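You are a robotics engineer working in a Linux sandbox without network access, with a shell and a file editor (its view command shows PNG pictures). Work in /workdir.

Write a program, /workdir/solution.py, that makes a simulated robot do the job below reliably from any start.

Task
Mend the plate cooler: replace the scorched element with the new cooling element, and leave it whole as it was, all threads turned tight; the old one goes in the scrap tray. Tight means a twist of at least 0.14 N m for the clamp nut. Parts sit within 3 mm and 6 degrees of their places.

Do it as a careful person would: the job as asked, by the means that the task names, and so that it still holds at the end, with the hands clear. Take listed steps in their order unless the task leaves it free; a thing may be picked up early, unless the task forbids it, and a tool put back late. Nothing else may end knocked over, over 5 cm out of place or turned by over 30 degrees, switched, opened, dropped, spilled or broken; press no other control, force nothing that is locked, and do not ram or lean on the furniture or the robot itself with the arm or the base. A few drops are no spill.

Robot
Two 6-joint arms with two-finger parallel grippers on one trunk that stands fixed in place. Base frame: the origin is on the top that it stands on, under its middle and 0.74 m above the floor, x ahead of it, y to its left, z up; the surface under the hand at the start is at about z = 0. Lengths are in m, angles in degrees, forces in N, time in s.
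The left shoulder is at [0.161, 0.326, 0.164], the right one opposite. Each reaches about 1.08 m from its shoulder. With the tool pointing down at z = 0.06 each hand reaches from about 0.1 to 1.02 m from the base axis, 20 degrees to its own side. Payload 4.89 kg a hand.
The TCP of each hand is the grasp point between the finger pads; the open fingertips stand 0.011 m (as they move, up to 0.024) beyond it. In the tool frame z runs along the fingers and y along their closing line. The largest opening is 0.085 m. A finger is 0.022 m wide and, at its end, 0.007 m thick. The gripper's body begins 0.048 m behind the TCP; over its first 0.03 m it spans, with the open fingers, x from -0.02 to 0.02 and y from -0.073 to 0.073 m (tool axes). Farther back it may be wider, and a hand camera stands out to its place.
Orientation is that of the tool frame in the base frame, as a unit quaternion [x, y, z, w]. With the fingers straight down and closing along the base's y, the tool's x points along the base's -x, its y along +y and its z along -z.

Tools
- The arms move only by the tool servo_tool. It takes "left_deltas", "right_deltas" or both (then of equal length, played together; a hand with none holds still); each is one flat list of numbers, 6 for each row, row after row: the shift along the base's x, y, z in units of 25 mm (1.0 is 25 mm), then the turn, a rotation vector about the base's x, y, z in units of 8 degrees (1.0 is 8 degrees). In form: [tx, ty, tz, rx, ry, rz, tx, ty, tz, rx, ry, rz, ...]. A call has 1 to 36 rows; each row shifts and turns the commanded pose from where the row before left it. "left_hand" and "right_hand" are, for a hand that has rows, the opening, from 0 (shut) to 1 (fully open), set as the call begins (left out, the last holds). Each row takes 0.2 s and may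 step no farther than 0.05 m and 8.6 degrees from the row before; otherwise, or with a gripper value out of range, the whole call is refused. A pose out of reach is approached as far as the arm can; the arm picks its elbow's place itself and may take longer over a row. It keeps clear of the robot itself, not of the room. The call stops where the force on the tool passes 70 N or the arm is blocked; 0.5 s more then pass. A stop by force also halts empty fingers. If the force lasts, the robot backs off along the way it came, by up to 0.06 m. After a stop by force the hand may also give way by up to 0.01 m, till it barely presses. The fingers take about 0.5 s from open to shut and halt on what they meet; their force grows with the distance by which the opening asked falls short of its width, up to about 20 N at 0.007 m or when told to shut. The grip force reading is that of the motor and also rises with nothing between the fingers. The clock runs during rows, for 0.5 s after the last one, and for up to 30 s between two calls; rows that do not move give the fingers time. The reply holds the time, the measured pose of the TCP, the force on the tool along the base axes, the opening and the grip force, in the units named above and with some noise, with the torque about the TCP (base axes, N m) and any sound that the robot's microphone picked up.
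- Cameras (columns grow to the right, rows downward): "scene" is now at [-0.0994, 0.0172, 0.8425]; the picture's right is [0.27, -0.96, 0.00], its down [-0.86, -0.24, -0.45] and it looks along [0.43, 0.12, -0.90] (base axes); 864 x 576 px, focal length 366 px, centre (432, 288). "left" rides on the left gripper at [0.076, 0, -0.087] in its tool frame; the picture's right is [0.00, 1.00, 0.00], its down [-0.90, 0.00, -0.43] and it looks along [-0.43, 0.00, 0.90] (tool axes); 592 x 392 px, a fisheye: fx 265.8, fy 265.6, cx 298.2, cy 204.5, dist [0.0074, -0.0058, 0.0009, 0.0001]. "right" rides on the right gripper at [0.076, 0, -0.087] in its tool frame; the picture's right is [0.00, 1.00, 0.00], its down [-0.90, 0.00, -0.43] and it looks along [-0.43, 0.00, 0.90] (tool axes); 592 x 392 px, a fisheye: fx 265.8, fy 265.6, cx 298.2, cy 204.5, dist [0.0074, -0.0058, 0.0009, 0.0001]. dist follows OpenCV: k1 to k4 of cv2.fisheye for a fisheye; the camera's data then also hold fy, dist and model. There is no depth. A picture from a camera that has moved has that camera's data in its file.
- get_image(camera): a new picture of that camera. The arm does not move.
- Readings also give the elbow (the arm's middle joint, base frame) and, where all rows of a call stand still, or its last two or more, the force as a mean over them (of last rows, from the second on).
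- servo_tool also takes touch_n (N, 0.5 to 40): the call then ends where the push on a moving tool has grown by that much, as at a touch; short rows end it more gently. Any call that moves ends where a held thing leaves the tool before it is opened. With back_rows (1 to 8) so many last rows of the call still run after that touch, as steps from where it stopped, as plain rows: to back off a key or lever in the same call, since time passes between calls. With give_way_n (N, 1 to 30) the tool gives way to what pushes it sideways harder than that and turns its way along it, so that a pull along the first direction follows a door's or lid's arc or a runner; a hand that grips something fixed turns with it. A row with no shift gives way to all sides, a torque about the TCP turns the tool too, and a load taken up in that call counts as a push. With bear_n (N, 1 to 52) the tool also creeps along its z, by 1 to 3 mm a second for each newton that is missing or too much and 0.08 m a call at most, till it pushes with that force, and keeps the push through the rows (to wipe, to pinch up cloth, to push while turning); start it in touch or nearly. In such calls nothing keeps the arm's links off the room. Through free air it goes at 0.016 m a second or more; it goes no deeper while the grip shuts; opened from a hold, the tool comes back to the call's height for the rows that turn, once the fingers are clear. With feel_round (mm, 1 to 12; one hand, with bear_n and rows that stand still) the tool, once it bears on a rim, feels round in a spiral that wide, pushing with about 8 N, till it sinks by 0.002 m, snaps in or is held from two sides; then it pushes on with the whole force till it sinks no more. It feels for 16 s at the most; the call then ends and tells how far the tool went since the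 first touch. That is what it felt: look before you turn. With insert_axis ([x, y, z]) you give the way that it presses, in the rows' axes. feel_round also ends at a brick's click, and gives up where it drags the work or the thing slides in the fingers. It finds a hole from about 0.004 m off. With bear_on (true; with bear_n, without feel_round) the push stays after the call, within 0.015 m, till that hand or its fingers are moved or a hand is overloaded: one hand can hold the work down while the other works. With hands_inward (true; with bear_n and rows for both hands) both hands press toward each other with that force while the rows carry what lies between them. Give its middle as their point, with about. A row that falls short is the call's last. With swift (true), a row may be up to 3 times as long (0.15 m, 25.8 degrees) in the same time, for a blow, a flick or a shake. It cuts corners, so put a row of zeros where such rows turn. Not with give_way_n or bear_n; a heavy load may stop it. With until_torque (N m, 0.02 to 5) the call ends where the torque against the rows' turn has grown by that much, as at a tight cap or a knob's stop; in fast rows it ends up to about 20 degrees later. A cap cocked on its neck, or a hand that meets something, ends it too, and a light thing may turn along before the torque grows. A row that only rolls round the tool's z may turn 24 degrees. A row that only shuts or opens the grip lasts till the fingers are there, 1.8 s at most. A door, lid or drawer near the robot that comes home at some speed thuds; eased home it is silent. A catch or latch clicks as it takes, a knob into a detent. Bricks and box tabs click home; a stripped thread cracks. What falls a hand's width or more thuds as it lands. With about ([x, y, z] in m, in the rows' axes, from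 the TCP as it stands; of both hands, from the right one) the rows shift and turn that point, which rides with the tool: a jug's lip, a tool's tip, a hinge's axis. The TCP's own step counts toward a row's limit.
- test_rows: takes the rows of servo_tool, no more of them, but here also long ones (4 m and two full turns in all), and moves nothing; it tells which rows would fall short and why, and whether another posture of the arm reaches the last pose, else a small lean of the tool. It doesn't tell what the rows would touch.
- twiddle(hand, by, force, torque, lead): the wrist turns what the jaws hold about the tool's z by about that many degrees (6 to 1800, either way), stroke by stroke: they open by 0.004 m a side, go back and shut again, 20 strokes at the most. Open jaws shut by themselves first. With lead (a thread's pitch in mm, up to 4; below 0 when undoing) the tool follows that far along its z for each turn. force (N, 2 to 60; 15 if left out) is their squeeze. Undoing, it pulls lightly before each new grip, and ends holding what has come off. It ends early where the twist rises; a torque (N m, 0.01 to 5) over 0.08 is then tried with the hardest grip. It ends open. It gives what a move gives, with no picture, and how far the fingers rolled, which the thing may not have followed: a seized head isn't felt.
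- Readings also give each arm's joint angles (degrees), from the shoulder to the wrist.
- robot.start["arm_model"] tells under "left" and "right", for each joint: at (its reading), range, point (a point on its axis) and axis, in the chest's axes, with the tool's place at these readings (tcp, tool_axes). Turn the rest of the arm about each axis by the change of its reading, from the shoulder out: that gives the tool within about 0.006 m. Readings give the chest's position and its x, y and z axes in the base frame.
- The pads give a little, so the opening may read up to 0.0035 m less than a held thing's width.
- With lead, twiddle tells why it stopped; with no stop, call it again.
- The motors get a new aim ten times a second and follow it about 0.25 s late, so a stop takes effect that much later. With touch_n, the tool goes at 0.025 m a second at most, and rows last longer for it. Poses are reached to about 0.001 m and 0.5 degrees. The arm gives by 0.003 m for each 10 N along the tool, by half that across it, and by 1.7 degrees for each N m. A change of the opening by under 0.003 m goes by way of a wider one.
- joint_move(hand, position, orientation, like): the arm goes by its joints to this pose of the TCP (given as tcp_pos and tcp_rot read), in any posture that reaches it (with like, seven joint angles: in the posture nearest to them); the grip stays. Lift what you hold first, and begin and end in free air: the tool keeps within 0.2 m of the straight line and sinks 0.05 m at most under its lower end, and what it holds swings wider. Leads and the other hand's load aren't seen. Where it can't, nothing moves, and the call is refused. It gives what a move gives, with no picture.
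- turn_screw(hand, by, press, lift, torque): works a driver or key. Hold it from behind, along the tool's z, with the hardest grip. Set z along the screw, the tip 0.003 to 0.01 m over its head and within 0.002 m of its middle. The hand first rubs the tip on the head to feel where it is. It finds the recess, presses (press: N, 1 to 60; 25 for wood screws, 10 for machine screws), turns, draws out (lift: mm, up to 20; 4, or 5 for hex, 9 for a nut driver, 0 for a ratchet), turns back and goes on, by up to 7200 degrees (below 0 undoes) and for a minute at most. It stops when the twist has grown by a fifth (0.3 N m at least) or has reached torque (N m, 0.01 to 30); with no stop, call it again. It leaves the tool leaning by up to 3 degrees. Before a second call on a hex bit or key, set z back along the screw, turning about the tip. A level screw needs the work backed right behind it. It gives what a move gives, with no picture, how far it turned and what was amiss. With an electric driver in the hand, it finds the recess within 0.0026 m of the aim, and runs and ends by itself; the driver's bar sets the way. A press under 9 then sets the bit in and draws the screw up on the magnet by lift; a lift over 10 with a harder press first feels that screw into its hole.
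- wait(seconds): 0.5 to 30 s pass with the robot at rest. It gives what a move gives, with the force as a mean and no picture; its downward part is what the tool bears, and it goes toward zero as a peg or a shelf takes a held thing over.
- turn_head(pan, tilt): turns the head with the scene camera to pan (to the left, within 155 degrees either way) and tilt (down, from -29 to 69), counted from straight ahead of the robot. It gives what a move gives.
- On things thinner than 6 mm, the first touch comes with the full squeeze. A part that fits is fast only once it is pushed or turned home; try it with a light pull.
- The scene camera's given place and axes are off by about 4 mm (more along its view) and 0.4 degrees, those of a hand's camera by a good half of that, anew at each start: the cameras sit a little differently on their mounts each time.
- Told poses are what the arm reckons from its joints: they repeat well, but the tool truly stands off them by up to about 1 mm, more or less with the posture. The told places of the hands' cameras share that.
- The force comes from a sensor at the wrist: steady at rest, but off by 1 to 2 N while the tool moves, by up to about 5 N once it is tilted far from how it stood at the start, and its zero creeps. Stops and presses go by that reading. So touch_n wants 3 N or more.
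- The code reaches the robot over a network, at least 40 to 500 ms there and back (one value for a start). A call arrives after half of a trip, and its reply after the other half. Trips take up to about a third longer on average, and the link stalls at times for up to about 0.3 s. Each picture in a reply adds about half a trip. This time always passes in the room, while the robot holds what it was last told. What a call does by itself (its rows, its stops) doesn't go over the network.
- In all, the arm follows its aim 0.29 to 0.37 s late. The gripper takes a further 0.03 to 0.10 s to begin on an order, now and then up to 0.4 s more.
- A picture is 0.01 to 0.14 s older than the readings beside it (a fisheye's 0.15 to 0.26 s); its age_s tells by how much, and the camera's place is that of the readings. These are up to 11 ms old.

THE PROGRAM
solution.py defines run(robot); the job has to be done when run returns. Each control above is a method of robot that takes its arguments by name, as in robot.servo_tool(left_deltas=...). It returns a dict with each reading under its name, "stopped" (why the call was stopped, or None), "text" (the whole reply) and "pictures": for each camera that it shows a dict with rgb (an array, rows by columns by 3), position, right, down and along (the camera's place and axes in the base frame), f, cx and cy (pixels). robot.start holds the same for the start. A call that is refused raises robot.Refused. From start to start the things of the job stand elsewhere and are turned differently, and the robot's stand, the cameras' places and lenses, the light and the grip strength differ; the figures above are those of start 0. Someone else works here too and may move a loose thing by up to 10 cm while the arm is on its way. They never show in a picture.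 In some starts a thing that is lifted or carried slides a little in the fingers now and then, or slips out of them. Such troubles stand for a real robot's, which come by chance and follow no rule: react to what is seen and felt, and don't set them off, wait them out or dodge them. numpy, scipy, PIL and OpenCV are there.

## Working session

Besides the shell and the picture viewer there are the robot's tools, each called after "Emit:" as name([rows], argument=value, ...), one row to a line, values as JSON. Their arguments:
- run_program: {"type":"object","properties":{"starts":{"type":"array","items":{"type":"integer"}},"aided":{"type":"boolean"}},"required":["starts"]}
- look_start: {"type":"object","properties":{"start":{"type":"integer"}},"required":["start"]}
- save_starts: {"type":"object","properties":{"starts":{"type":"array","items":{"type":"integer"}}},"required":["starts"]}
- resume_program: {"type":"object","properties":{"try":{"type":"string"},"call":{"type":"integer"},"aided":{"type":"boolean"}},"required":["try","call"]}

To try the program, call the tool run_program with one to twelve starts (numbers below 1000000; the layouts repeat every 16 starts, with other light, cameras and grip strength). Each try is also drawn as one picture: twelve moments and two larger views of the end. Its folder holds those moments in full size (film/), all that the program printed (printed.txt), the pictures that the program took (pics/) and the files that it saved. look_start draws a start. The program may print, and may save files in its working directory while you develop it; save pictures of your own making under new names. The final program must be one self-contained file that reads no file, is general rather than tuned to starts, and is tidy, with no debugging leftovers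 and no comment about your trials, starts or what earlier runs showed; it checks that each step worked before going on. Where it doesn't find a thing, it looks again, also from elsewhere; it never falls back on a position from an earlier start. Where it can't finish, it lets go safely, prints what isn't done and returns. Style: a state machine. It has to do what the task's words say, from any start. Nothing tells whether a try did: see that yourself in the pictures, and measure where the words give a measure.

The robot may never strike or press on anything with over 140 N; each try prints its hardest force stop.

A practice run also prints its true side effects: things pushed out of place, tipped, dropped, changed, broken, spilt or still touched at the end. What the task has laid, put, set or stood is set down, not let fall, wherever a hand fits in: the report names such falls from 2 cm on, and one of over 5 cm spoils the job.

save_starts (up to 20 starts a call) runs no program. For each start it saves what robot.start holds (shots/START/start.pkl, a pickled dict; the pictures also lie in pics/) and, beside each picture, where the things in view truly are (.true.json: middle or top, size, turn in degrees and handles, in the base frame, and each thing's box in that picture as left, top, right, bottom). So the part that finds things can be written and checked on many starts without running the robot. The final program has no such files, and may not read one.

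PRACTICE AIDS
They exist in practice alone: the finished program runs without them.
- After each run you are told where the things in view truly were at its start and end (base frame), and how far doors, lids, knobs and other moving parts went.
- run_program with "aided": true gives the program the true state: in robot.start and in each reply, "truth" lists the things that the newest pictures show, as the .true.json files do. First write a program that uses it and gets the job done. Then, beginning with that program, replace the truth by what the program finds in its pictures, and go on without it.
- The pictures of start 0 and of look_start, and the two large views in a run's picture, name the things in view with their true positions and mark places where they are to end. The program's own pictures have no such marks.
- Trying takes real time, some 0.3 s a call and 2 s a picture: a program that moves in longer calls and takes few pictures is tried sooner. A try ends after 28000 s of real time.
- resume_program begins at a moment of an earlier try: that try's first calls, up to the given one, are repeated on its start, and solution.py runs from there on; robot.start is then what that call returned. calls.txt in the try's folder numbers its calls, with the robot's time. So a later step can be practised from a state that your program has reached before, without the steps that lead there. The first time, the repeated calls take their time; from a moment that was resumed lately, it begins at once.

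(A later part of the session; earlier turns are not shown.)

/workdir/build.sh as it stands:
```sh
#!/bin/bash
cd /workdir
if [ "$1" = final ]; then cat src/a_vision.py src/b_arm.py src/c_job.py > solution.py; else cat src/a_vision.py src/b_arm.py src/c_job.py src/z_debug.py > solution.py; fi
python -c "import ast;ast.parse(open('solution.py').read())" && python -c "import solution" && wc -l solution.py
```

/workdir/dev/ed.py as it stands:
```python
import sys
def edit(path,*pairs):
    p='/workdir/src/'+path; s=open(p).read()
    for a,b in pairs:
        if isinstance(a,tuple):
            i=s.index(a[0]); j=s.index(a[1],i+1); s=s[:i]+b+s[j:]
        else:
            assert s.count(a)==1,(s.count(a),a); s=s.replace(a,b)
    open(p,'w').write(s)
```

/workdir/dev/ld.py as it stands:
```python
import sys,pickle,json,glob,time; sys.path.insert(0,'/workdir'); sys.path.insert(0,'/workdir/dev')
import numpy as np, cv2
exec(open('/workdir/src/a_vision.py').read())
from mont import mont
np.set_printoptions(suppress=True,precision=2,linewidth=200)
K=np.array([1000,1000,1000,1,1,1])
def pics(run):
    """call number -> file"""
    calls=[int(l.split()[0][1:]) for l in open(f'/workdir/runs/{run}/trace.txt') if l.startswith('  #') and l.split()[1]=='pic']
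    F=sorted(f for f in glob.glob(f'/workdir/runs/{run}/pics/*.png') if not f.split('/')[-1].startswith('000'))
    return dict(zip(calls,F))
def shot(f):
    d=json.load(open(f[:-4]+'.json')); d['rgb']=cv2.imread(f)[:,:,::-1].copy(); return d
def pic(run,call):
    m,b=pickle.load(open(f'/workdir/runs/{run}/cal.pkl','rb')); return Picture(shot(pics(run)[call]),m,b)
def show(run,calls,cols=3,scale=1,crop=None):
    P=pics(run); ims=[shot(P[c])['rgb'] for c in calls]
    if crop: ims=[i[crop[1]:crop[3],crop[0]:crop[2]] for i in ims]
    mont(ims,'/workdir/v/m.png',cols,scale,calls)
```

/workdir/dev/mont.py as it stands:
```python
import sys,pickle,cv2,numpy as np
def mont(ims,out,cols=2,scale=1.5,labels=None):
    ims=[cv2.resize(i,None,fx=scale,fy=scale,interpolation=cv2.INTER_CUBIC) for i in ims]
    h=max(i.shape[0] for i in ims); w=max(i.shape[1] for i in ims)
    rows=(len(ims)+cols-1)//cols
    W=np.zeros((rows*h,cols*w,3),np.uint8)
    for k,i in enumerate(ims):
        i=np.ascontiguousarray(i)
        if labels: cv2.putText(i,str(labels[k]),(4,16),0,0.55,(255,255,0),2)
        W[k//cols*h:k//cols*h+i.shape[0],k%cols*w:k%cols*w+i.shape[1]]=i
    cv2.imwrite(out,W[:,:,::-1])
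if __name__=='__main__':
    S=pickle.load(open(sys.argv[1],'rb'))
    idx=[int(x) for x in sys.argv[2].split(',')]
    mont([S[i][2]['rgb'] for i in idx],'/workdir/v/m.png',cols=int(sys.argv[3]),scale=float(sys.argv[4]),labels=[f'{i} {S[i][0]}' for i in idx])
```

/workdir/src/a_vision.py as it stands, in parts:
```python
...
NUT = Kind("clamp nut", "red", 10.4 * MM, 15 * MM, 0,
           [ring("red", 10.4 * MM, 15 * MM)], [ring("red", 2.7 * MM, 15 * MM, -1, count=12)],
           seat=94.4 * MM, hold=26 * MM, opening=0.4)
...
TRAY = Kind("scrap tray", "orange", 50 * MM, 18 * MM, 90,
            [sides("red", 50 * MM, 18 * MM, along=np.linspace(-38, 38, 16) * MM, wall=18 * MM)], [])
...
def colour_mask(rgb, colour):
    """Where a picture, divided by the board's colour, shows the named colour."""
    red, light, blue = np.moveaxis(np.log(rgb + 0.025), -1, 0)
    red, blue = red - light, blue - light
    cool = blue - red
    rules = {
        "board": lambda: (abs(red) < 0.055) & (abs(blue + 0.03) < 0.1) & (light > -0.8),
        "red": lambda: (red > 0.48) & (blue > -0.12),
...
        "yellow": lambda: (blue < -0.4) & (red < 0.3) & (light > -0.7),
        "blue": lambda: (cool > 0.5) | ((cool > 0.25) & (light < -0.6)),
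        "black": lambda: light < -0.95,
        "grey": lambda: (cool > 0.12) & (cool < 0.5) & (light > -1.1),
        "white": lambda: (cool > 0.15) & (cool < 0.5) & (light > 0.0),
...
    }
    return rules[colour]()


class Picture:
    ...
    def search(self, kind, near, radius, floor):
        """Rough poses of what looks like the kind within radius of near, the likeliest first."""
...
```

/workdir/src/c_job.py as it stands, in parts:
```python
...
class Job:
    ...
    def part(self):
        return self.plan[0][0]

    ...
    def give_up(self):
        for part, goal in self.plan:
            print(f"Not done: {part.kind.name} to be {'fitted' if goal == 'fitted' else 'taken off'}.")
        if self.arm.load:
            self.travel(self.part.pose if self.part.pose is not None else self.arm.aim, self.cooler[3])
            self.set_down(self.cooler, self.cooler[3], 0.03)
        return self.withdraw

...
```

```bash
cd /workdir; cat > /tmp/e.py <<'E'
import sys; sys.path.insert(0,'/workdir/dev')
from ed import edit
edit('a_vision.py',('(red > 0.48) & (blue > -0.12)','((red > 0.25) & (blue > 0.02)) | ((red > 0.55) & (blue > -0.12))'))
edit('c_job.py',(('        for part, goal in self.plan:\n            print','        if self.arm.load:'),'''        doings = {"aside": "take off the", "tray": "scrap the", "fitted": "fit the"}
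        left = [f"{doings[goal]} {part.kind.name}" for part, goal in self.plan]
        print("Not done:", ", ".join(left + ["the last check"]) + ".")
'''))
E
python /tmp/e.py && ./build.sh; cat > dev/t10.py <<'E'
from ld import *
for run in ('011_start7','011_start2','011_start17'):
    P=pics(run); call=sorted(P)[2]; p=pic(run,call); c=np.array((0.25,0.12) if '7'==run[-1] and '17' not in run else (0.3,0.17))
    print([x[:2]*1000 for x in p.search(NUT,c,0.045,0.098)],[x[:2]*1000 for x in p.search(TRAY,c,0.45,0.011)])
E
python dev/t10.py
```

```text
1143 solution.py
[array([227. ,  91.5]), array([277.5, 141.5])] [array([223.21, -99.64])]
[array([273.33, 143.67]), array([324. , 194.5])] [array([269.64, -46.07])]
[array([322.5, 196.5]), array([272. , 145.5])] []
```

Emit:
run_program(starts=[17,7,2], aided=true)

```text
start 17: the program ran to its end; ended at 460 s after 281 calls; force stops 0; side effects: none; picture: runs/012_start17/film.png
truly, at the start (base frame, m): cooling element middle [0.265, 0.36, 0.022], turned -90.0 degrees; heat sink middle [0.3, 0.17, 0.053], turned -90.0 degrees; square fan middle [0.3, 0.17, 0.075], turned -90.0 degrees; filter guard middle [0.3, 0.17, 0.09], turned -90.0 degrees; stud collar middle [0.325, 0.195, 0.1], turned -90.0 degrees; stud collar middle [0.275, 0.145, 0.1], turned -90.0 degrees; clamp nut middle [0.325, 0.195, 0.113], turned -90.0 degrees; clamp nut middle [0.275, 0.145, 0.113], turned -90.0 degrees; scrap tray top [0.166, 0.193, 0.013], turned 15.0 degrees; cold plate middle [0.3, 0.17, 0.062], turned -90.0 degrees; beige project board middle [0.34, 0.17, 0.01], turned -90.0 degrees; grey work sock middle [0.391, 0.701, 0.003], its own corners (two of the hem, then the upper outer ends) [[0.575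, 0.649, 0.006], [0.391, 0.79, 0.001], [0.189, 0.693, 0.002], [0.227, 0.622, 0.005]], the middle of its top edge [0.413, 0.689, 0.002], 100% lying open; cooler leaflet middle [0.622, 0.192, 0.133], turned -90.0 degrees
truly, at the end (base frame, m): cooling element middle [0.265, 0.36, 0.022], turned -90.0 degrees; heat sink middle [0.299, 0.17, 0.054], turned -90.0 degrees; square fan middle [0.299, 0.169, 0.076], turned -90.0 degrees; filter guard middle [0.294, 0.186, 0.103], turned -85.0 degrees; stud collar middle [0.369, 0.296, 0.017], turned -53.0 degrees; stud collar middle [0.336, 0.296, 0.017], turned -23.0 degrees; clamp nut middle [0.341, 0.044, 0.019], turned 156.0 degrees; clamp nut middle [0.299, 0.044, 0.019], turned 157.0 degrees; scrap tray top [0.166, 0.193, 0.013], turned 15.0 degrees; cold plate middle [0.299, 0.169, 0.062], turned -90.0 degrees; beige project board middle [0.34, 0.17, 0.01], turned -90.0 degrees; cooler leaflet middle [0.622, 0.192, 0.133], turned -90.0 degrees; scrap tray middle [0.165, 0.193, 0.017], turned -165.0 degrees
[220] Trying again: the guard has slipped out of the fingers.
[280] Stopping: the guard is not to be found.
[280] Not done: take off the guard, take off the fan, take off the heat sink, scrap the scorched element, fit the new element, fit the heat sink, fit the fan, fit the guard, fit the collar, fit the collar, fit the clamp nut, fit the clamp nut, the last check.
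end t=460 calls=281 real=549

start 7: the program ran to its end; ended at 931 s after 658 calls; force stops 0; side effects: none; picture: runs/012_start7/film.png
truly, at the start (base frame, m): cooling element middle [0.215, 0.31, 0.022], turned -90.0 degrees; heat sink middle [0.25, 0.12, 0.053], turned -90.0 degrees; square fan middle [0.25, 0.12, 0.075], turned -90.0 degrees; filter guard middle [0.25, 0.12, 0.09], turned -90.0 degrees; stud collar middle [0.275, 0.145, 0.1], turned -90.0 degrees; stud collar middle [0.225, 0.095, 0.1], turned -90.0 degrees; clamp nut middle [0.275, 0.145, 0.113], turned -90.0 degrees; clamp nut middle [0.225, 0.095, 0.113], turned -90.0 degrees; scrap tray top [0.22, -0.1, 0.015], turned 90.0 degrees; orange t-shirt middle [0.333, -0.411, 0.046], its own corners (two of the hem, then the upper outer ends) [[0.326, -0.315, 0.008], [0.352, -0.421, 0.006], [0.202, -0.329, 0.016], [0.395, -0.341, 0.005]], the middle of its top edge [0.296, -0.521, 0.008], 12% lying open; grey work sock middle [0.341, 0.651, 0.003], its own corners (two of the hem, then the upper outer ends) [[0.525, 0.599, 0.006], [0.341, 0.74, 0.001], [0.139, 0.643, 0.002], [0.177, 0.572, 0.005]], the middle of its top edge [0.363, 0.639, 0.002], 100% lying open; cooler leaflet middle [0.565, 0.12, 0.133], turned -90.0 degrees; washing basket middle [0.308, -0.527, 0.043], turned 178.0 degrees; scrap tray middle [0.22, -0.1, 0.02], turned -90.0 degrees; beige project board middle [0.29, 0.12, 0.01], turned -90.0 degrees
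truly, at the end (base frame, m): cooling element middle [0.25, 0.12, 0.039], turned 91.0 degrees; heat sink middle [0.251, 0.12, 0.054], turned -90.0 degrees; square fan middle [0.25, 0.119, 0.076], turned -90.0 degrees; filter guard middle [0.25, 0.12, 0.09], turned -89.0 degrees; stud collar middle [0.275, 0.144, 0.1], turned -54.0 degrees; stud collar middle [0.389, -0.055, 0.017], turned -69.0 degrees; clamp nut middle [0.314, -0.007, 0.019], turned 114.0 degrees; clamp nut middle [0.296, 0.246, 0.019], turned 115.0 degrees; scorched element middle [0.22, -0.1, 0.017], turned -91.0 degrees; scrap tray top [0.22, -0.1, 0.015], turned 90.0 degrees; cooler leaflet middle [0.565, 0.12, 0.133], turned -90.0 degrees; scrap tray middle [0.22, -0.1, 0.02], turned -90.0 degrees; beige project board middle [0.29, 0.12, 0.01], turned -90.0 degrees; cold plate middle [0.25, 0.119, 0.062], turned -90.0 degrees; orange t-shirt middle [0.333, -0.411, 0.046], its own corners (two of the hem, then the upper outer ends) [[0.326, -0.315, 0.008], [0.352, -0.421, 0.006], [0.202, -0.329, 0.016], [0.395, -0.341, 0.005]], the middle of its top edge [0.296, -0.521, 0.008], 12% lying open; green wiping cloth middle [0.017, 0.776, 0.02], its own corners [[-0.006, 0.851, 0.01], [-0.076, 0.706, 0.005], [0.106, 0.707, 0.014], [0.085, 0.851, 0.042]], 30% lying open
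[292] The new element has slid in the fingers.
[293] Trying again: the new element has slipped out of the fingers.
[437] The collar does not sit well.
[451] The collar has slid in the fingers.
[479] The collar does not sit well.
[493] The collar has slid in the fingers.
[521] The collar does not sit well.
[543] The collar does not sit well.
[563] The collar does not sit well.
[583] The collar does not sit well.
[603] The collar does not sit well.
[623] The collar does not sit well.
[643] The collar does not sit well.
[653] Stopping: the same step has failed again and again.
[653] Not done: fit the collar, fit the clamp nut, fit the clamp nut, the last check.
end t=931 calls=658 real=1003

start 2: the program ran to its end; ended at 904 s after 657 calls; force stops 0; side effects: none; picture: runs/012_start2/film.png
truly, at the start (base frame, m): cooling element middle [0.265, 0.36, 0.022], turned -90.0 degrees; heat sink middle [0.3, 0.17, 0.053], turned -90.0 degrees; square fan middle [0.3, 0.17, 0.075], turned -90.0 degrees; filter guard middle [0.3, 0.17, 0.09], turned -90.0 degrees; stud collar middle [0.325, 0.195, 0.1], turned -90.0 degrees; stud collar middle [0.275, 0.145, 0.1], turned -90.0 degrees; clamp nut middle [0.325, 0.195, 0.113], turned -90.0 degrees; clamp nut middle [0.275, 0.145, 0.113], turned -90.0 degrees; scrap tray top [0.27, -0.05, 0.015], turned 90.0 degrees; cooler leaflet middle [0.617, 0.158, 0.133], turned -91.0 degrees; grey work sock middle [0.39, 0.701, 0.003], its own corners (two of the hem, then the upper outer ends) [[0.575, 0.649, 0.006], [0.391, 0.79, 0.001], [0.189, 0.693, 0.002], [0.227, 0.622, 0.005]], the middle of its top edge [0.413, 0.689, 0.002], 100% lying open; grey work sock middle [0.39, 0.826, 0.003],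 its own corners (two of the hem, then the upper outer ends) [[0.575, 0.774, 0.006], [0.391, 0.915, 0.001], [0.189, 0.818, 0.002], [0.227, 0.747, 0.005]], the middle of its top edge [0.413, 0.814, 0.002], 100% lying open; beige project board middle [0.34, 0.17, 0.01], turned -90.0 degrees; scrap tray middle [0.27, -0.05, 0.02], turned -90.0 degrees; cold plate middle [0.3, 0.17, 0.062], turned -90.0 degrees
truly, at the end (base frame, m): cooling element middle [0.301, 0.172, 0.039], turned -90.0 degrees; heat sink middle [0.301, 0.172, 0.054], turned -90.0 degrees; square fan middle [0.301, 0.172, 0.076], turned -90.0 degrees; filter guard middle [0.301, 0.172, 0.09], turned -90.0 degrees; stud collar middle [0.326, 0.197, 0.1], turned -65.0 degrees; stud collar middle [0.434, 0.048, 0.017], turned -21.0 degrees; clamp nut middle [0.363, 0.046, 0.019], turned 114.0 degrees; clamp nut middle [0.345, 0.298, 0.019], turned 115.0 degrees; scorched element middle [0.27, -0.048, 0.017], turned -90.0 degrees; scrap tray top [0.27, -0.05, 0.015], turned 90.0 degrees; cooler leaflet middle [0.617, 0.158, 0.133], turned -91.0 degrees; beige project board middle [0.34, 0.171, 0.01], turned -90.0 degrees; cold plate middle [0.3, 0.171, 0.062], turned -90.0 degrees; scrap tray middle [0.27, -0.05, 0.02], turned -90.0 degrees
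[426] The collar does not sit well.
[440] The collar has slid in the fingers.
[470] The collar does not sit well.
[484] The collar has slid in the fingers.
[514] The collar does not sit well.
[536] The collar does not sit well.
[558] The collar does not sit well.
[580] The collar does not sit well.
[602] The collar does not sit well.
[622] The collar does not sit well.
[642] The collar does not sit well.
[652] Stopping: the same step has failed again and again.
[652] Not done: fit the collar, fit the clamp nut, fit the clamp nut, the last check.
end t=904 calls=657 real=1012
```

```bash
cd /workdir; wc -l src/*; cat src/a_vision.py
```

```text
  359 src/a_vision.py
  165 src/b_arm.py
  552 src/c_job.py
   67 src/z_debug.py
 1143 total
"""Mend the plate cooler with the right hand.

The cooler is a stack on two studs: plate, element, heat sink, fan, guard and,
on each stud, a collar and a clamp nut. The program takes the stack down part by
part, lays the scorched element in the scrap tray and builds the stack up again
on the new element. Lengths are in metres and angles in degrees. A pose is an
array (x, y, z, yaw, lean about x, lean about y) of the middle of a part's underside.
"""
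from dataclasses import dataclass

import cv2
import numpy as np
from scipy.ndimage import gaussian_filter1d, map_coordinates
from scipy.optimize import least_squares
from scipy.spatial.transform import Rotation

MM = 0.001


# ---------------------------------------------------------------- geometry

def turned(vector, yaw):
    """A level vector (x, y) turned by yaw about the vertical."""
    cos, sin = np.cos(np.radians(yaw)), np.sin(np.radians(yaw))
    return np.asarray(vector, float) @ np.array([[cos, sin], [-sin, cos]])


def wrapped(angle, period):
    """The angle, less whole periods, that is nearest to zero."""
    return (angle + period / 2) % period - period / 2


def apart(a, b):
    """The level distance between two points."""
    return float(np.hypot(a[0] - b[0], a[1] - b[1]))


def pose_at(xy, z, yaw=0.0):
    return np.array([xy[0], xy[1], z, yaw, 0.0, 0.0])


def unturned(pose):
    return pose * [1, 1, 1, 0, 1, 1]


def attitude(pose):
    lean = Rotation.from_rotvec([pose[4], pose[5], 0.0], degrees=True)
    return (lean * Rotation.from_euler("z", pose[3], degrees=True)).as_matrix()


def placed(points, pose):
    """Points of a part's own frame, in the base frame."""
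    return points @ attitude(pose).T + pose[:3]


# ---------------------------------------------------------------- the things

@dataclass
class Edge:
    """Points on a part across which a colour channel falls along the normals.

    With a wall below it, the wall's foot is the outline wherever the wall faces the camera.
    A round edge tells nothing about the part's yaw.
    """
    channel: str
    points: np.ndarray
    normals: np.ndarray
    wall: float = 0.0
    round: bool = False


def ring(channel, radius, z, sign=1, count=28):
    normals = np.array([[*turned((1, 0), 360 * (i + 0.5) / count), 0.0] for i in range(count)])
    return Edge(channel, normals * radius + [0, 0, z], sign * normals, round=True)


def sides(channel, half, z, facing=(0, 90, 180, 270), along=None, wall=0.0):
    """Straight edges at half from the middle, with points at the given places along each."""
    along = np.linspace(-0.85, 0.85, 16) * half if along is None else along
    points = [[*turned((half, place), yaw), z] for yaw in facing for place in along]
    normals = [[*turned((1, 0), yaw), 0.0] for yaw in facing for _ in along]
    return Edge(channel, np.array(points), np.array(normals), wall)


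@dataclass(eq=False)
class Kind:
    """A sort of thing: how it looks and, for a part, where it sits and how it is held."""
    name: str
    colour: str
    half: float             # half its width
    height: float
    symmetry: float         # the least turn that leaves it looking the same; 0 if round
    outline: list           # edges that can be told apart from a rough pose
    details: list           # edges that lie too close together for that
    seat: float = 0.0       # its underside above the board when it is fitted
    hold: float = 0.0       # the TCP above its underside when it is held
    opening: float = 0.0    # the opening of the fingers that go round it
    spot: float = 0.0       # the radius of its coloured spot, if the colour does not cover it


FIN_PITCH = 5.76 * MM
GRILLE = [ring("blue", 26.2 * MM, 9.4 * MM, -1)] + [
    ring("blue", (radius + sign * 1.38) * MM, 9.4 * MM, sign)
    for radius in (6.94, 13.44, 19.96) for sign in (1, -1)]

NUT = Kind("clamp nut", "red", 10.4 * MM, 15 * MM, 0,
           [ring("red", 10.4 * MM, 15 * MM)], [ring("red", 2.7 * MM, 15 * MM, -1, count=12)],
           seat=94.4 * MM, hold=26 * MM, opening=0.4)
COLLAR = Kind("collar", "yellow", 6.6 * MM, 11 * MM, 0,
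              [ring("yellow", 6.6 * MM, 11 * MM)], [ring("yellow", 2.9 * MM, 11 * MM, -1, count=12)],
              seat=83.4 * MM, hold=25.5 * MM, opening=0.3)
GUARD = Kind("guard", "blue", 29.5 * MM, 9.4 * MM, 90,
             [sides("blue", 29.45 * MM, 9.4 * MM, wall=9.4 * MM)], GRILLE,
             seat=74 * MM, hold=20.5 * MM, opening=0.85)
FAN = Kind("fan", "black", 29.5 * MM, 20 * MM, 90,
           [sides("black", 29.5 * MM, 20 * MM, wall=20 * MM)], [ring("white", 9.9 * MM, 20 * MM)],
           seat=54 * MM, hold=21 * MM, opening=0.85)
SINK = Kind("heat sink", "grey", 29.5 * MM, 24 * MM, 180,
            [sides("white", 29.5 * MM, 24 * MM, (90, 270), np.linspace(-16, 16, 12) * MM),
             sides("white", 29.5 * MM, 4 * MM, (0, 180), FIN_PITCH * np.array([-4.7, -4.2, -3.7, 3.7, 4.2, 4.7])),
             sides("white", 29.5 * MM, 4 * MM, (0, 180), FIN_PITCH * np.arange(-2.5, 3)),
             sides("white", 29.5 * MM, 24 * MM, (0, 180), FIN_PITCH * np.arange(-3, 4))],
            [sides("white", FIN_PITCH * fin + 0.75 * MM, 24 * MM, (90, 270), np.linspace(-16, 16, 3) * MM)
             for fin in range(-4, 5)],
            seat=30 * MM, hold=20.5 * MM, opening=0.85)
NEW_ELEMENT = Kind("new element", "white", 20 * MM, 5 * MM, 90,
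                   [sides("white", 20 * MM, 5 * MM)], [],
                   seat=25 * MM, hold=23 * MM, opening=0.6)
OLD_ELEMENT = Kind("scorched element", "scorched", 20 * MM, 5 * MM, 90,
                   [sides("white", 20 * MM, 5 * MM)], [],
                   seat=25 * MM, hold=23 * MM, opening=0.6, spot=14 * MM)
PLATE = Kind("plate", "white", 49.55 * MM, 14.7 * MM, 90,
             [sides("white", 49.55 * MM, 14.7 * MM)], [])
TRAY = Kind("scrap tray", "orange", 50 * MM, 18 * MM, 90,
            [sides("red", 50 * MM, 18 * MM, along=np.linspace(-38, 38, 16) * MM, wall=18 * MM)], [])

STUD_OFFSET = 25 * MM       # from the cooler's middle, along both of its axes
STUD_TOP = 101 * MM         # above the board
PITCH = 0.7 * MM
TIGHT = 0.2                 # N m


# ---------------------------------------------------------------- pictures

CHANNELS = {"red": (1, -1, 0), "yellow": (0, 1, -1), "blue": (-1, 0, 0.75),
            "white": (0, 0, 1), "black": (0, -1, 0)}
FINGER_ROW = 0.085          # in a hand picture the fingers begin this many focal lengths below the centre


def colour_mask(rgb, colour):
    """Where a picture, divided by the board's colour, shows the named colour."""
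    red, light, blue = np.moveaxis(np.log(rgb + 0.025), -1, 0)
    red, blue = red - light, blue - light
    cool = blue - red
    rules = {
        "board": lambda: (abs(red) < 0.055) & (abs(blue + 0.03) < 0.1) & (light > -0.8),
        "red": lambda: ((red > 0.25) & (blue > 0.02)) | ((red > 0.55) & (blue > -0.12)),
        "orange": lambda: (red > 0.27) & (blue < -0.03),
        "yellow": lambda: (blue < -0.4) & (red < 0.3) & (light > -0.7),
        "blue": lambda: (cool > 0.5) | ((cool > 0.25) & (light < -0.6)),
        "black": lambda: light < -0.95,
        "grey": lambda: (cool > 0.12) & (cool < 0.5) & (light > -1.1),
        "white": lambda: (cool > 0.15) & (cool < 0.5) & (light > 0.0),
        "scorched": lambda: (red < 0.3) & (((red > 0.08) & (light < -0.1)) | (light < -0.75)),
    }
    return rules[colour]()


class Picture:
    """A picture with its camera, its colours divided by those of the board."""

    def __init__(self, shot, mount=np.zeros(6), board=np.ones(3)):
        self.rgb = (shot["rgb"] / board).astype(np.float32)
        left, _, right = np.linalg.svd(np.array([shot["right"], shot["down"], shot["along"]], float))
        self.told_axes, self.told_position = left @ right, np.array(shot["position"], float)
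        self.focal = np.array([shot["f"], shot.get("fy", shot["f"])])
        self.centre = np.array([shot["cx"], shot["cy"]])
        self.fisheye = shot["dist"] if shot.get("model") == "fisheye" else None
        self.clear = shot["rgb"].max(axis=2) > 3
        if self.fisheye is not None:
            self.clear[int(self.centre[1] + FINGER_ROW * self.focal[1]):] = False
        self.remount(mount)

    def remount(self, mount):
        """Correct the told camera by a shift and a turn in its own axes."""
        self.position = self.told_position + mount[:3] @ self.told_axes
        self.axes = Rotation.from_rotvec(mount[3:], degrees=True).as_matrix() @ self.told_axes

    def project(self, points):
        seen = (np.asarray(points) - self.position) @ self.axes.T
        if self.fisheye is None:
            return seen[..., :2] / np.maximum(seen[..., 2:], 1e-6) * self.focal + self.centre
        off_axis = np.hypot(seen[..., 0], seen[..., 1]) + 1e-12
        angle = np.arctan2(off_axis, seen[..., 2])
        bent = angle * np.polyval([*self.fisheye[::-1], 1.0], angle ** 2)
        return seen[..., :2] * (bent / off_axis)[..., None] * self.focal + self.centre

    def plan(self, pose, half, cell):
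        """A level square round a pose, seen from straight above: colours, what is in view, places."""
        steps = np.arange(-round(half / cell), round(half / cell) + 1) * cell
        places = turned(np.stack(np.meshgrid(steps, steps, indexing="ij"), -1), pose[3]) + pose[:2]
        heights = np.full((*places.shape[:2], 1), pose[2])
        pixels = self.project(np.concatenate([places, heights], -1)).astype(np.float32)
        clear = cv2.remap(self.clear.astype(np.uint8), pixels, None, cv2.INTER_NEAREST) > 0
        return cv2.remap(self.rgb, pixels, None, cv2.INTER_LINEAR), clear, places

    def usual_colour(self, pose, half):
        rgb, clear, _ = self.plan(pose, half, half / 50)
        return np.median(rgb[clear], axis=0)

    def share(self, colour, pose, half):
        """How much of what is in view of a level square has the colour."""
        rgb, clear, _ = self.plan(pose, half, MM)
        return colour_mask(rgb, colour)[clear].sum() / max(clear.sum(), 1)

    def search(self, kind, near, radius, floor):
        """Rough poses of what looks like the kind within radius of near, the likeliest first."""
        cell = max(MM, kind.half / 14)
        rgb, clear, places = self.plan(pose_at(near, floor + 0.7 * kind.height),
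                                       radius + 2 * kind.half, cell)
        mask = (colour_mask(rgb, kind.colour) & clear).astype(np.float32)
        yaws = np.arange(-45, 45, 5) if kind.symmetry and not kind.spot else np.zeros(1)
        scores = np.array([cv2.filter2D(mask, -1, stencil(kind, yaw, cell)) for yaw in yaws])
        best = np.where(np.linalg.norm(places - near[:2], axis=-1) <= radius, scores.max(axis=0), 0)
        poses = []
        while best.max() > 0.5 and len(poses) < 4:
            peak = np.unravel_index(best.argmax(), best.shape)
            around = np.linalg.norm(places - places[peak], axis=-1) < 1.5 * kind.half
            middle = places[around & (best > best[peak] - 0.02)].mean(axis=0)
            poses.append(pose_at(middle, floor, yaws[scores[:, peak[0], peak[1]].argmax()]))
            best[around] = 0
        return poses

    def trace(self, edges, pose, reach):
        """Find each edge within reach pixels of where the pose puts it."""
        found = []
        across = np.arange(-reach - 1, reach + 1.01, 0.25)
        for edge in edges:
            turn = attitude(unturned(pose) if edge.round else pose)
            normals = edge.normals @ turn.T
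            facing = ((self.position - edge.points @ turn.T - pose[:3]) * normals).sum(axis=1) > 0
            points = edge.points - np.outer(facing, [0, 0, edge.wall])
            world = points @ turn.T + pose[:3]
            pixels = self.project(world)
            along = self.project(world + 0.1 * MM * np.cross(turn[:, 2], normals)) - pixels
            along /= np.linalg.norm(along, axis=1, keepdims=True)
            out = along[:, ::-1] * [1, -1]
            out *= np.sign(((self.project(world + 0.1 * MM * normals) - pixels) * out).sum(axis=1))[:, None]
            lines = pixels[:, None] + out[:, None] * across[:, None]
            channel = self.rgb @ np.float32(CHANNELS[edge.channel])
            profile = np.mean([map_coordinates(channel, (lines + side * along[:, None]).T[::-1],
                                               order=1, mode="nearest").T for side in (-1, 0, 1)], axis=0)
            fall = -4 * gaussian_filter1d(profile, 2.5, axis=1, order=1, mode="nearest")
            at, rows = fall[:, 4:-4].argmax(axis=1) + 4, np.arange(len(points))
            before, peak, after = fall[rows, at - 1], fall[rows, at], fall[rows, at + 1]
            shift = across[at] + 0.125 * (before - after) / np.minimum(before - 2 * peak + after, -1e-9)
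            clear = map_coordinates(self.clear, pixels.T[::-1], order=0)
            good = clear & (peak >= before) & (peak >= after) & (peak > 0.03)
            found.append(np.column_stack([points, pixels + out * shift[:, None], out,
                                          np.full(len(points), edge.round)])[good])
        return np.vstack(found)

    def misses(self, marks, pose):
        """By how many pixels the pose misses each traced mark."""
        points, pixels, out, is_round = np.split(marks, [3, 5, 7], axis=1)
        world = np.where(is_round, placed(points, unturned(pose)), placed(points, pose))
        return ((self.project(world) - pixels) * out).sum(axis=1)


def stencil(kind, yaw, cell):
    """A filter that gives 1 on a patch of the kind's shape with none of its colour around it."""
    half = kind.spot or kind.half
    margin = 3 * MM + 0.25 * half
    count = int((half + 2 * margin) * 1.42 / cell)
    steps = np.arange(-count, count + 1) * cell
    places = turned(np.stack(np.meshgrid(steps, steps, indexing="ij"), -1), -yaw)
    size = abs(places).max(axis=-1) if kind.symmetry and not kind.spot else np.linalg.norm(places, axis=-1)
    inside = (size < half) & (size > 0.45 * half)
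    outside = (size > half + 0.3 * margin) & (size < half + 1.3 * margin)
    return (inside / inside.sum() - outside / outside.sum()).astype(np.float32)


def triangulate(pictures, kind, first, second):
    """The pose that two pictures agree on, from the rough poses that they gave for one height."""
    middle = [0, 0, 0.7 * kind.height]
    pixels = [picture.project(pose[:3] + middle) for picture, pose in zip(pictures, (first, second))]
    point = least_squares(lambda point: np.concatenate(
        [picture.project(point + middle) - pixel for picture, pixel in zip(pictures, pixels)]), first[:3]).x
    return pose_at(point, point[2], first[3])


def fit(pictures, kind, pose, free=(0, 1, 3)):
    """Refine the free entries of a rough pose on the kind's edges; also gives the share of edges met."""
    free = [i for i in free if i != 3 or kind.symmetry]
    strides = np.diag([MM, MM, MM, 2.0, 2.0, 2.0])[free]
    every = kind.outline + kind.details
    for edges, reach in ((kind.outline, 6), (kind.outline, 4), (kind.outline, 2.5), (every, 1.5), (every, 1.5)):
        marks = [picture.trace(edges, pose, reach) for picture in pictures]
        if sum(map(len, marks)) < 12:
            return pose, 0.0

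        def misses(step):
            trial = pose + step @ strides
            return np.concatenate([0.1 * step] + [p.misses(m, trial) for p, m in zip(pictures, marks)])

        best = least_squares(misses, np.zeros(len(free)), loss="cauchy", f_scale=reach / 4, max_nfev=15)
        pose = pose + best.x @ strides
    met = (abs(best.fun[len(free):]) < 0.8).sum()
    return pose, met / (len(pictures) * sum(len(edge.points) for edge in every))


def fit_mount(pictures, poses, top):
    """Find how the hand camera sits on its mount from views of the whole cooler.

    poses holds the guard's pose as fitted in each picture alone, and top the height of its top face.
    Gives the mount, the pose of the cooler's underside and the typical miss in pixels.
    """
    marks = []
    for picture, pose in zip(pictures, poses):
        plate, _ = fit([picture], PLATE, pose - [0, 0, GUARD.seat, 0, 0, 0])
        marks.append((picture.trace(GUARD.outline + GUARD.details, pose, 1.5),
                      picture.trace(PLATE.outline, plate, 1.5)))
    floor = top - GUARD.height - GUARD.seat
    doubt = np.array([3 * MM] * 3 + [0.35] * 3)

    def misses(values):
        guard, plate = pose_at(values[6:8], floor + GUARD.seat, values[8]), pose_at(values[9:11], floor, values[11])
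        parts = [values[:6] / doubt]
        for picture, (on_guard, on_plate) in zip(pictures, marks):
            picture.remount(values[:6])
            miss = np.concatenate([picture.misses(on_guard, guard), picture.misses(on_plate, plate)])
            parts.append(np.sign(miss) * 0.4 * np.sqrt(np.log1p((miss / 0.4) ** 2)))
        return np.concatenate(parts)

    rough = np.mean(poses, axis=0)[[0, 1, 3]]
    best = least_squares(misses, np.concatenate([np.zeros(6), rough, rough]), x_scale="jac", max_nfev=40)
    return best.x[:6], pose_at(best.x[6:8], floor, best.x[8]), np.median(abs(best.fun))


def slide(before, after, kind, pose):
    """By how many pixels a held part has moved between two pictures; pose is its pose in the first."""
    if kind.symmetry:
        rim = [(x * (kind.half + MM), y * (kind.half - 3 * MM)) for x in (-1, 1) for y in (-1, 1)]
    else:
        rim = [turned((kind.half - 0.5 * MM, 0), angle) for angle in range(0, 360, 20)]
    corners = before.project(placed(np.array([[*xy, z] for xy in rim for z in (0, kind.height)]), pose))
    mask = np.zeros(before.rgb.shape[:2], np.uint8)
    cv2.fillConvexPoly(mask, cv2.convexHull(np.round(corners).astype(np.int32)), 1)
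    x, y, width, height = cv2.boundingRect(mask)
    first, second = (cv2.GaussianBlur(grey, (0, 0), 1) - cv2.GaussianBlur(grey, (0, 0), 3)
                     for grey in (np.log(picture.rgb.sum(axis=2) + 0.15) for picture in (before, after)))
    box, reach = np.s_[y:y + height, x:x + width], 12
    match = cv2.matchTemplate(second[y - reach:y + height + reach, x:x + width], first[box],
                              cv2.TM_CCOEFF_NORMED, mask=mask[box].astype(np.float32))[:, 0]
    at = match.argmax()
    if match[at] < 0.35 or at in (0, 2 * reach):
        return float(reach)
    above, peak, below = match[at - 1:at + 2]
    return abs(at - reach + 0.5 * (above - below) / (above - 2 * peak + below))
```

```bash
cd /workdir; cat src/b_arm.py; cat src/z_debug.py; cat build.sh
```

```text
# ---------------------------------------------------------------- the arm

class Setback(Exception):
    """A step did not work, but may be tried again."""


class Slipped(Setback):
    """The held part has left the fingers."""


class Stuck(Exception):
    """The job cannot go on."""


FINGERS_DOWN = Rotation.from_quat([0, 1, 0, 0])
ROW_UNITS = np.array([25 * MM] * 3 + [8.0] * 3)
STILL = np.zeros(6)
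FULL_OPENING = 85.3 * MM
CAMERA_BACK = 76 * MM       # at yaw 0 the hand camera rides this far toward -x of the TCP
REACH = 0.87                # from the arm's own base axis, with the fingers down


def fingertips(width):
    """How far the fingertips stand beyond the TCP at an opening."""
    return MM * np.interp(width / MM, [21.5, 40.5, 59.2, 85.3], [23.6, 22.2, 18.5, 10.4])


def hand_turn(yaw, pitch):
    return Rotation.from_euler("yz", [pitch, yaw], degrees=True) * FINGERS_DOWN


def base_axis(start, side):
    return np.add(start["chest position"], start["arm_model"][side]["point"][0])[:2]


def swing_left_arm_back(robot):
    """Swing the left arm about its base, away from the work."""
    axis, start = base_axis(robot.start, "left"), np.array(robot.start["left_tcp_pos"])
    out = start[:2] - axis
    path = np.linspace([np.hypot(*out), np.degrees(np.arctan2(out[1], out[0])), start[2]], [0.42, 135, 0.38], 25)
    poses = [[*(axis + turned((radius, 0), bearing)), z, 0, 0, bearing] for radius, bearing, z in path]
    return robot.servo_tool(left_deltas=(np.diff(poses, axis=0) / ROW_UNITS).ravel().tolist())


class Arm:
    """The right arm. Rows are steps from the commanded pose, so that pose is kept track of."""

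    def __init__(self, robot):
        self.robot, self.reading = robot, robot.start
        self.axis = base_axis(robot.start, "right")
        self.load = None        # the kind of thing that it carries
        self.pitch = 0.0
        self.resync()

    @property
    def position(self):
        return np.array(self.reading["right_tcp_pos"])

    @property
    def width(self):
        return self.reading["right_opening"]

    @property
    def pull(self):
        return -self.reading["right_wrist_force"][2]

    @property
    def heading(self):
        """The measured yaw, counted on through the whole range of the wrist."""
        joints = self.reading["right_joint angles"]
        across = Rotation.from_quat(self.reading["right_tcp_rot"]).apply([0, 1, 0])
        rough = joints[0] - joints[6]
        return rough + wrapped(np.degrees(np.arctan2(-across[0], across[1])) - rough, 360)

    def yaw_limits(self):
        shoulder = self.reading["right_joint angles"][0]
        return shoulder - 162, shoulder + 162

    def reaches(self, xy):
        return 0.3 < apart(xy, self.axis) < REACH

    def resync(self):
        self.aim = self.target = self.position
        self.yaw = self.heading
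        self.turn = Rotation.from_quat(self.reading["right_tcp_rot"])

    def follow_reading(self):
        """Keep the reckoned pose from drifting off the measured one while nothing pushes on the hand."""
        if np.linalg.norm(self.reading["right_wrist_force"]) < 2:
            off = Rotation.from_quat(self.reading["right_tcp_rot"]) * self.turn.inv()
            self.aim = self.aim + 0.4 * (self.position - self.aim)
            self.turn = Rotation.from_rotvec(0.4 * off.as_rotvec()) * self.turn

    def play(self, rows, opening=None, **options):
        """Play rows of (shift, turn). Tells whether one of the options ended them early."""
        rows = np.array(rows, float)
        if opening is not None:
            options["right_hand"] = opening
        for first in range(0, len(rows), 36):
            batch, start = rows[first:first + 36], self.aim
            self.reading = self.robot.servo_tool(right_deltas=(batch / ROW_UNITS).ravel().tolist(), **options)
            stop, shift = self.reading["stopped"] or "", batch[:, :3].sum(axis=0)
            if "row's line" in stop and shift.any():
                self.aim = start + shift * ((self.position - start) @ shift) / (shift @ shift)
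            elif stop or "bear_n" in options or np.linalg.norm(start + shift - self.position) > 8 * MM:
                self.resync()
            else:
                self.aim = start + shift
                self.yaw += batch[:, 5].sum()
                for row in batch:
                    self.turn = Rotation.from_rotvec(row[3:], degrees=True) * self.turn
                if self.load or self.width < MM or self.reading["right_gripper_force"] < 2:
                    self.follow_reading()
            if self.load and self.width < 2 * self.load.half - 5 * MM:
                raise Slipped(f"the {self.load.name} has slipped out of the fingers")
            if stop and options.keys() & {"touch_n", "until_torque", "bear_n"}:
                return True
            if stop:
                raise Setback(stop)
        return False

    def move(self, target, yaw=None, step=0.03, settle=0, **options):
        """Go in a straight line, ending with the fingers straight down."""
        yaw = self.yaw if yaw is None else yaw
        self.target = np.array(target, float)
        askew = (self.turn * hand_turn(self.yaw, 0).inv()).as_rotvec(degrees=True)
        shift = np.asarray(target) - self.aim
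        count = int(max(np.linalg.norm(shift) / step, (abs(yaw - self.yaw) + np.linalg.norm(askew)) / 8)) + 1
        turns = [Rotation.from_rotvec(askew * (1 - done), degrees=True)
                 * hand_turn(self.yaw + done * (yaw - self.yaw), 0) for done in np.linspace(0, 1, count + 1)]
        rows = [[*shift / count, *(after * before.inv()).as_rotvec(degrees=True)]
                for before, after in zip(turns, turns[1:])]
        return self.play(rows + [STILL] * settle, **options)

    def level(self, z, **options):
        """Go straight up or down to a height."""
        return self.move([*self.target[:2], z], **options)

    def touch_down(self, z, force=3):
        """Go down toward a height till something is met. Gives the height of that touch, or None."""
        return self.position[2] if self.level(z, step=3 * MM, touch_n=force) else None

    def roll(self, angle, wait=0, **options):
        count = int(abs(angle) / 23.9) + 1
        row = [0, 0, 0, *self.turn.apply([0, 0, -angle / count])]
        return self.play([STILL] * wait + [row] * count, **options)

    def grasp(self, kind, opening=0.0):
        """Shut the fingers and check that they have met something as wide as the kind."""
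        self.play([STILL], opening)
        if not -2.5 * MM < self.width - 2 * kind.half < 1.5 * MM:
            self.play([STILL], kind.opening)
            raise Setback(f"the fingers did not meet the {kind.name}")

    def release(self, kind):
        self.load = None
        self.play([STILL], kind.opening)

    def tighten(self):
        """Turn the nut between the fingers on. Tells whether it has become tight."""
        self.reading = self.robot.twiddle(hand="right", by=360, force=20, torque=TIGHT, lead=PITCH / MM)
        self.resync()
        return "torque asked for" in (self.reading["stopped"] or "")


# ================= development wrapper =================
import time as _time, pickle as _pickle, traceback as _tb, os as _os
np.set_printoptions(suppress=True, precision=1, linewidth=220)
_K = np.array([1000, 1000, 1000, 1, 1, 1])


class _Spy:
    def __init__(s, robot):
        s._r = robot; s.start = robot.start; s.Refused = robot.Refused; s.n = 0; s.pic = 0; s.truth = {}; s.t0 = _time.time(); s.clock = 0
        s.f = open('trace.txt', 'w')
    def log(s, *a):
        print(*a, file=s.f, flush=True)
    def __getattr__(s, name):
        def call(**kw):
            rep = getattr(s._r, name)(**kw); s.n += 1
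            if name == 'get_image':
                s.pic += 1
                T = [f"{t['name']}:{np.round(np.array(t['centre']) * 1000).astype(int).tolist()},{t.get('yaw')},{t.get('tilt')}".replace(' ', '') for t in rep.get('truth', []) if 'centre' in t and any(k in t['name'] for k in ('nut', 'collar', 'guard', 'fan', 'sink', 'element', 'plate', 'tray'))]
                new = [t for t in T if t not in s.truth]; s.truth = {t: 1 for t in T} | {t: 1 for t in s.truth if not any(t.split(':')[0] == u.split(':')[0] for u in T)}
                s.log(f'  #{s.n} pic', ' '.join(new)); return rep
            s.clock = rep['clock']
            o = {k: v for k, v in kw.items() if 'deltas' not in k}
            d = np.array(kw.get('right_deltas', [0] * 6)).reshape(-1, 6)
            extra = [l for l in rep['text'].split('\n') if l and not l.startswith(('left', 'right', 'chest', 'head', 'clock', 'stopped'))]
            s.log(f"  #{s.n} t={rep['clock']:.0f} {name[:5]} {len(d)}r d={(d.sum(0) * ROW_UNITS * _K)[[0,1,2,5]]} {o or ''} p={np.array(rep['right_tcp_pos']) * 1000} F={rep['right_wrist_force']} Tz={rep['right_wrist_torque'][2]} w={rep['right_opening'] * 1000:.1f} g={rep['right_gripper_force']} {(rep['stopped'] or '')[:150]} {extra or ''}")
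            return rep
        return call


def run(robot):
    spy = _Spy(robot); G = globals(); plain = print
    def both(*a):
        spy.log('PRINT', *a)
        if not str(a[0]).endswith(('aside', 'fitted', 'tray')): plain(f'[{spy.n}]', *a)
    G['print'] = lambda *a, **k: plain(*a, **k) if k else both(*a)
    def wrap(owner, name, show):
        f = owner[name] if isinstance(owner, dict) else getattr(owner, name)
        def g(*a, **k):
            r = f(*a, **k); spy.log('   ', name, show(a, r)); return r
        owner.__setitem__(name, g) if isinstance(owner, dict) else setattr(owner, name, g)
    wrap(G, 'fit', lambda a, r: f'{a[1].name} {np.round(r[0] * _K, 2).tolist()} {r[1]:.2f}')
    wrap(G, 'slide', lambda a, r: f'{a[2].name} {r:.2f}')
    wrap(G, 'fit_mount', lambda a, r: f'{np.round(r[0] * _K, 2).tolist()} {np.round(r[1] * _K, 2).tolist()} {r[2]:.2f}')
    wrap(Picture, 'search', lambda a, r: f'{a[1].name} {[(p * _K)[:4] for p in r]}'.replace('array', ''))
    wrap(Picture, 'share', lambda a, r: f'{a[1]} {r:.2f}')
    wrap(Job, 'probe', lambda a, r: f'{None if r is None else round((r - a[2]) * 1000, 1)}')
    for name in STATES:
        def deco(f, name=name):
            def g(self):
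                spy.log(f'STATE {name} {self.part.kind.name if self.plan else ""} call={spy.n} real={_time.time() - spy.t0:.0f}')
                _pickle.dump((self.mount, self.board_colour), open('cal.pkl', 'wb'))
                if name == 'next_step':
                    _pickle.dump({k: v for k, v in vars(self).items() if k not in ('robot', 'arm', 'grip', 'parts', 'plan', 'nuts', 'old', 'new')}
                                 | {'P': [(p.place, p.pose) for p in self.parts], 'left': len(self.plan)}, open(f'state_{spy.n:04d}.pkl', 'wb')) if self.tries == 0 or True else 0
                return f(self)
            return g
        setattr(Job, name, deco(getattr(Job, name)))
    try:
        Job(spy).run()
    except Exception:
        plain(_tb.format_exc()); spy.log(_tb.format_exc())
    plain(f'end t={spy.clock:.0f} calls={spy.n} real={_time.time() - spy.t0:.0f}')


STATES = ['make_room', 'find_cooler', 'calibrate', 'survey', 'unscrew', 'lift_off', 'lay_aside', 'scrap', 'pick_up', 'fit_on', 'start_nut', 'run_down', 'inspect', 'give_up', 'withdraw']
#!/bin/bash
cd /workdir
if [ "$1" = final ]; then cat src/a_vision.py src/b_arm.py src/c_job.py > solution.py; else cat src/a_vision.py src/b_arm.py src/c_job.py src/z_debug.py > solution.py; fi
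python -c "import ast;ast.parse(open('solution.py').read())" && python -c "import solution" && wc -l solution.py
```

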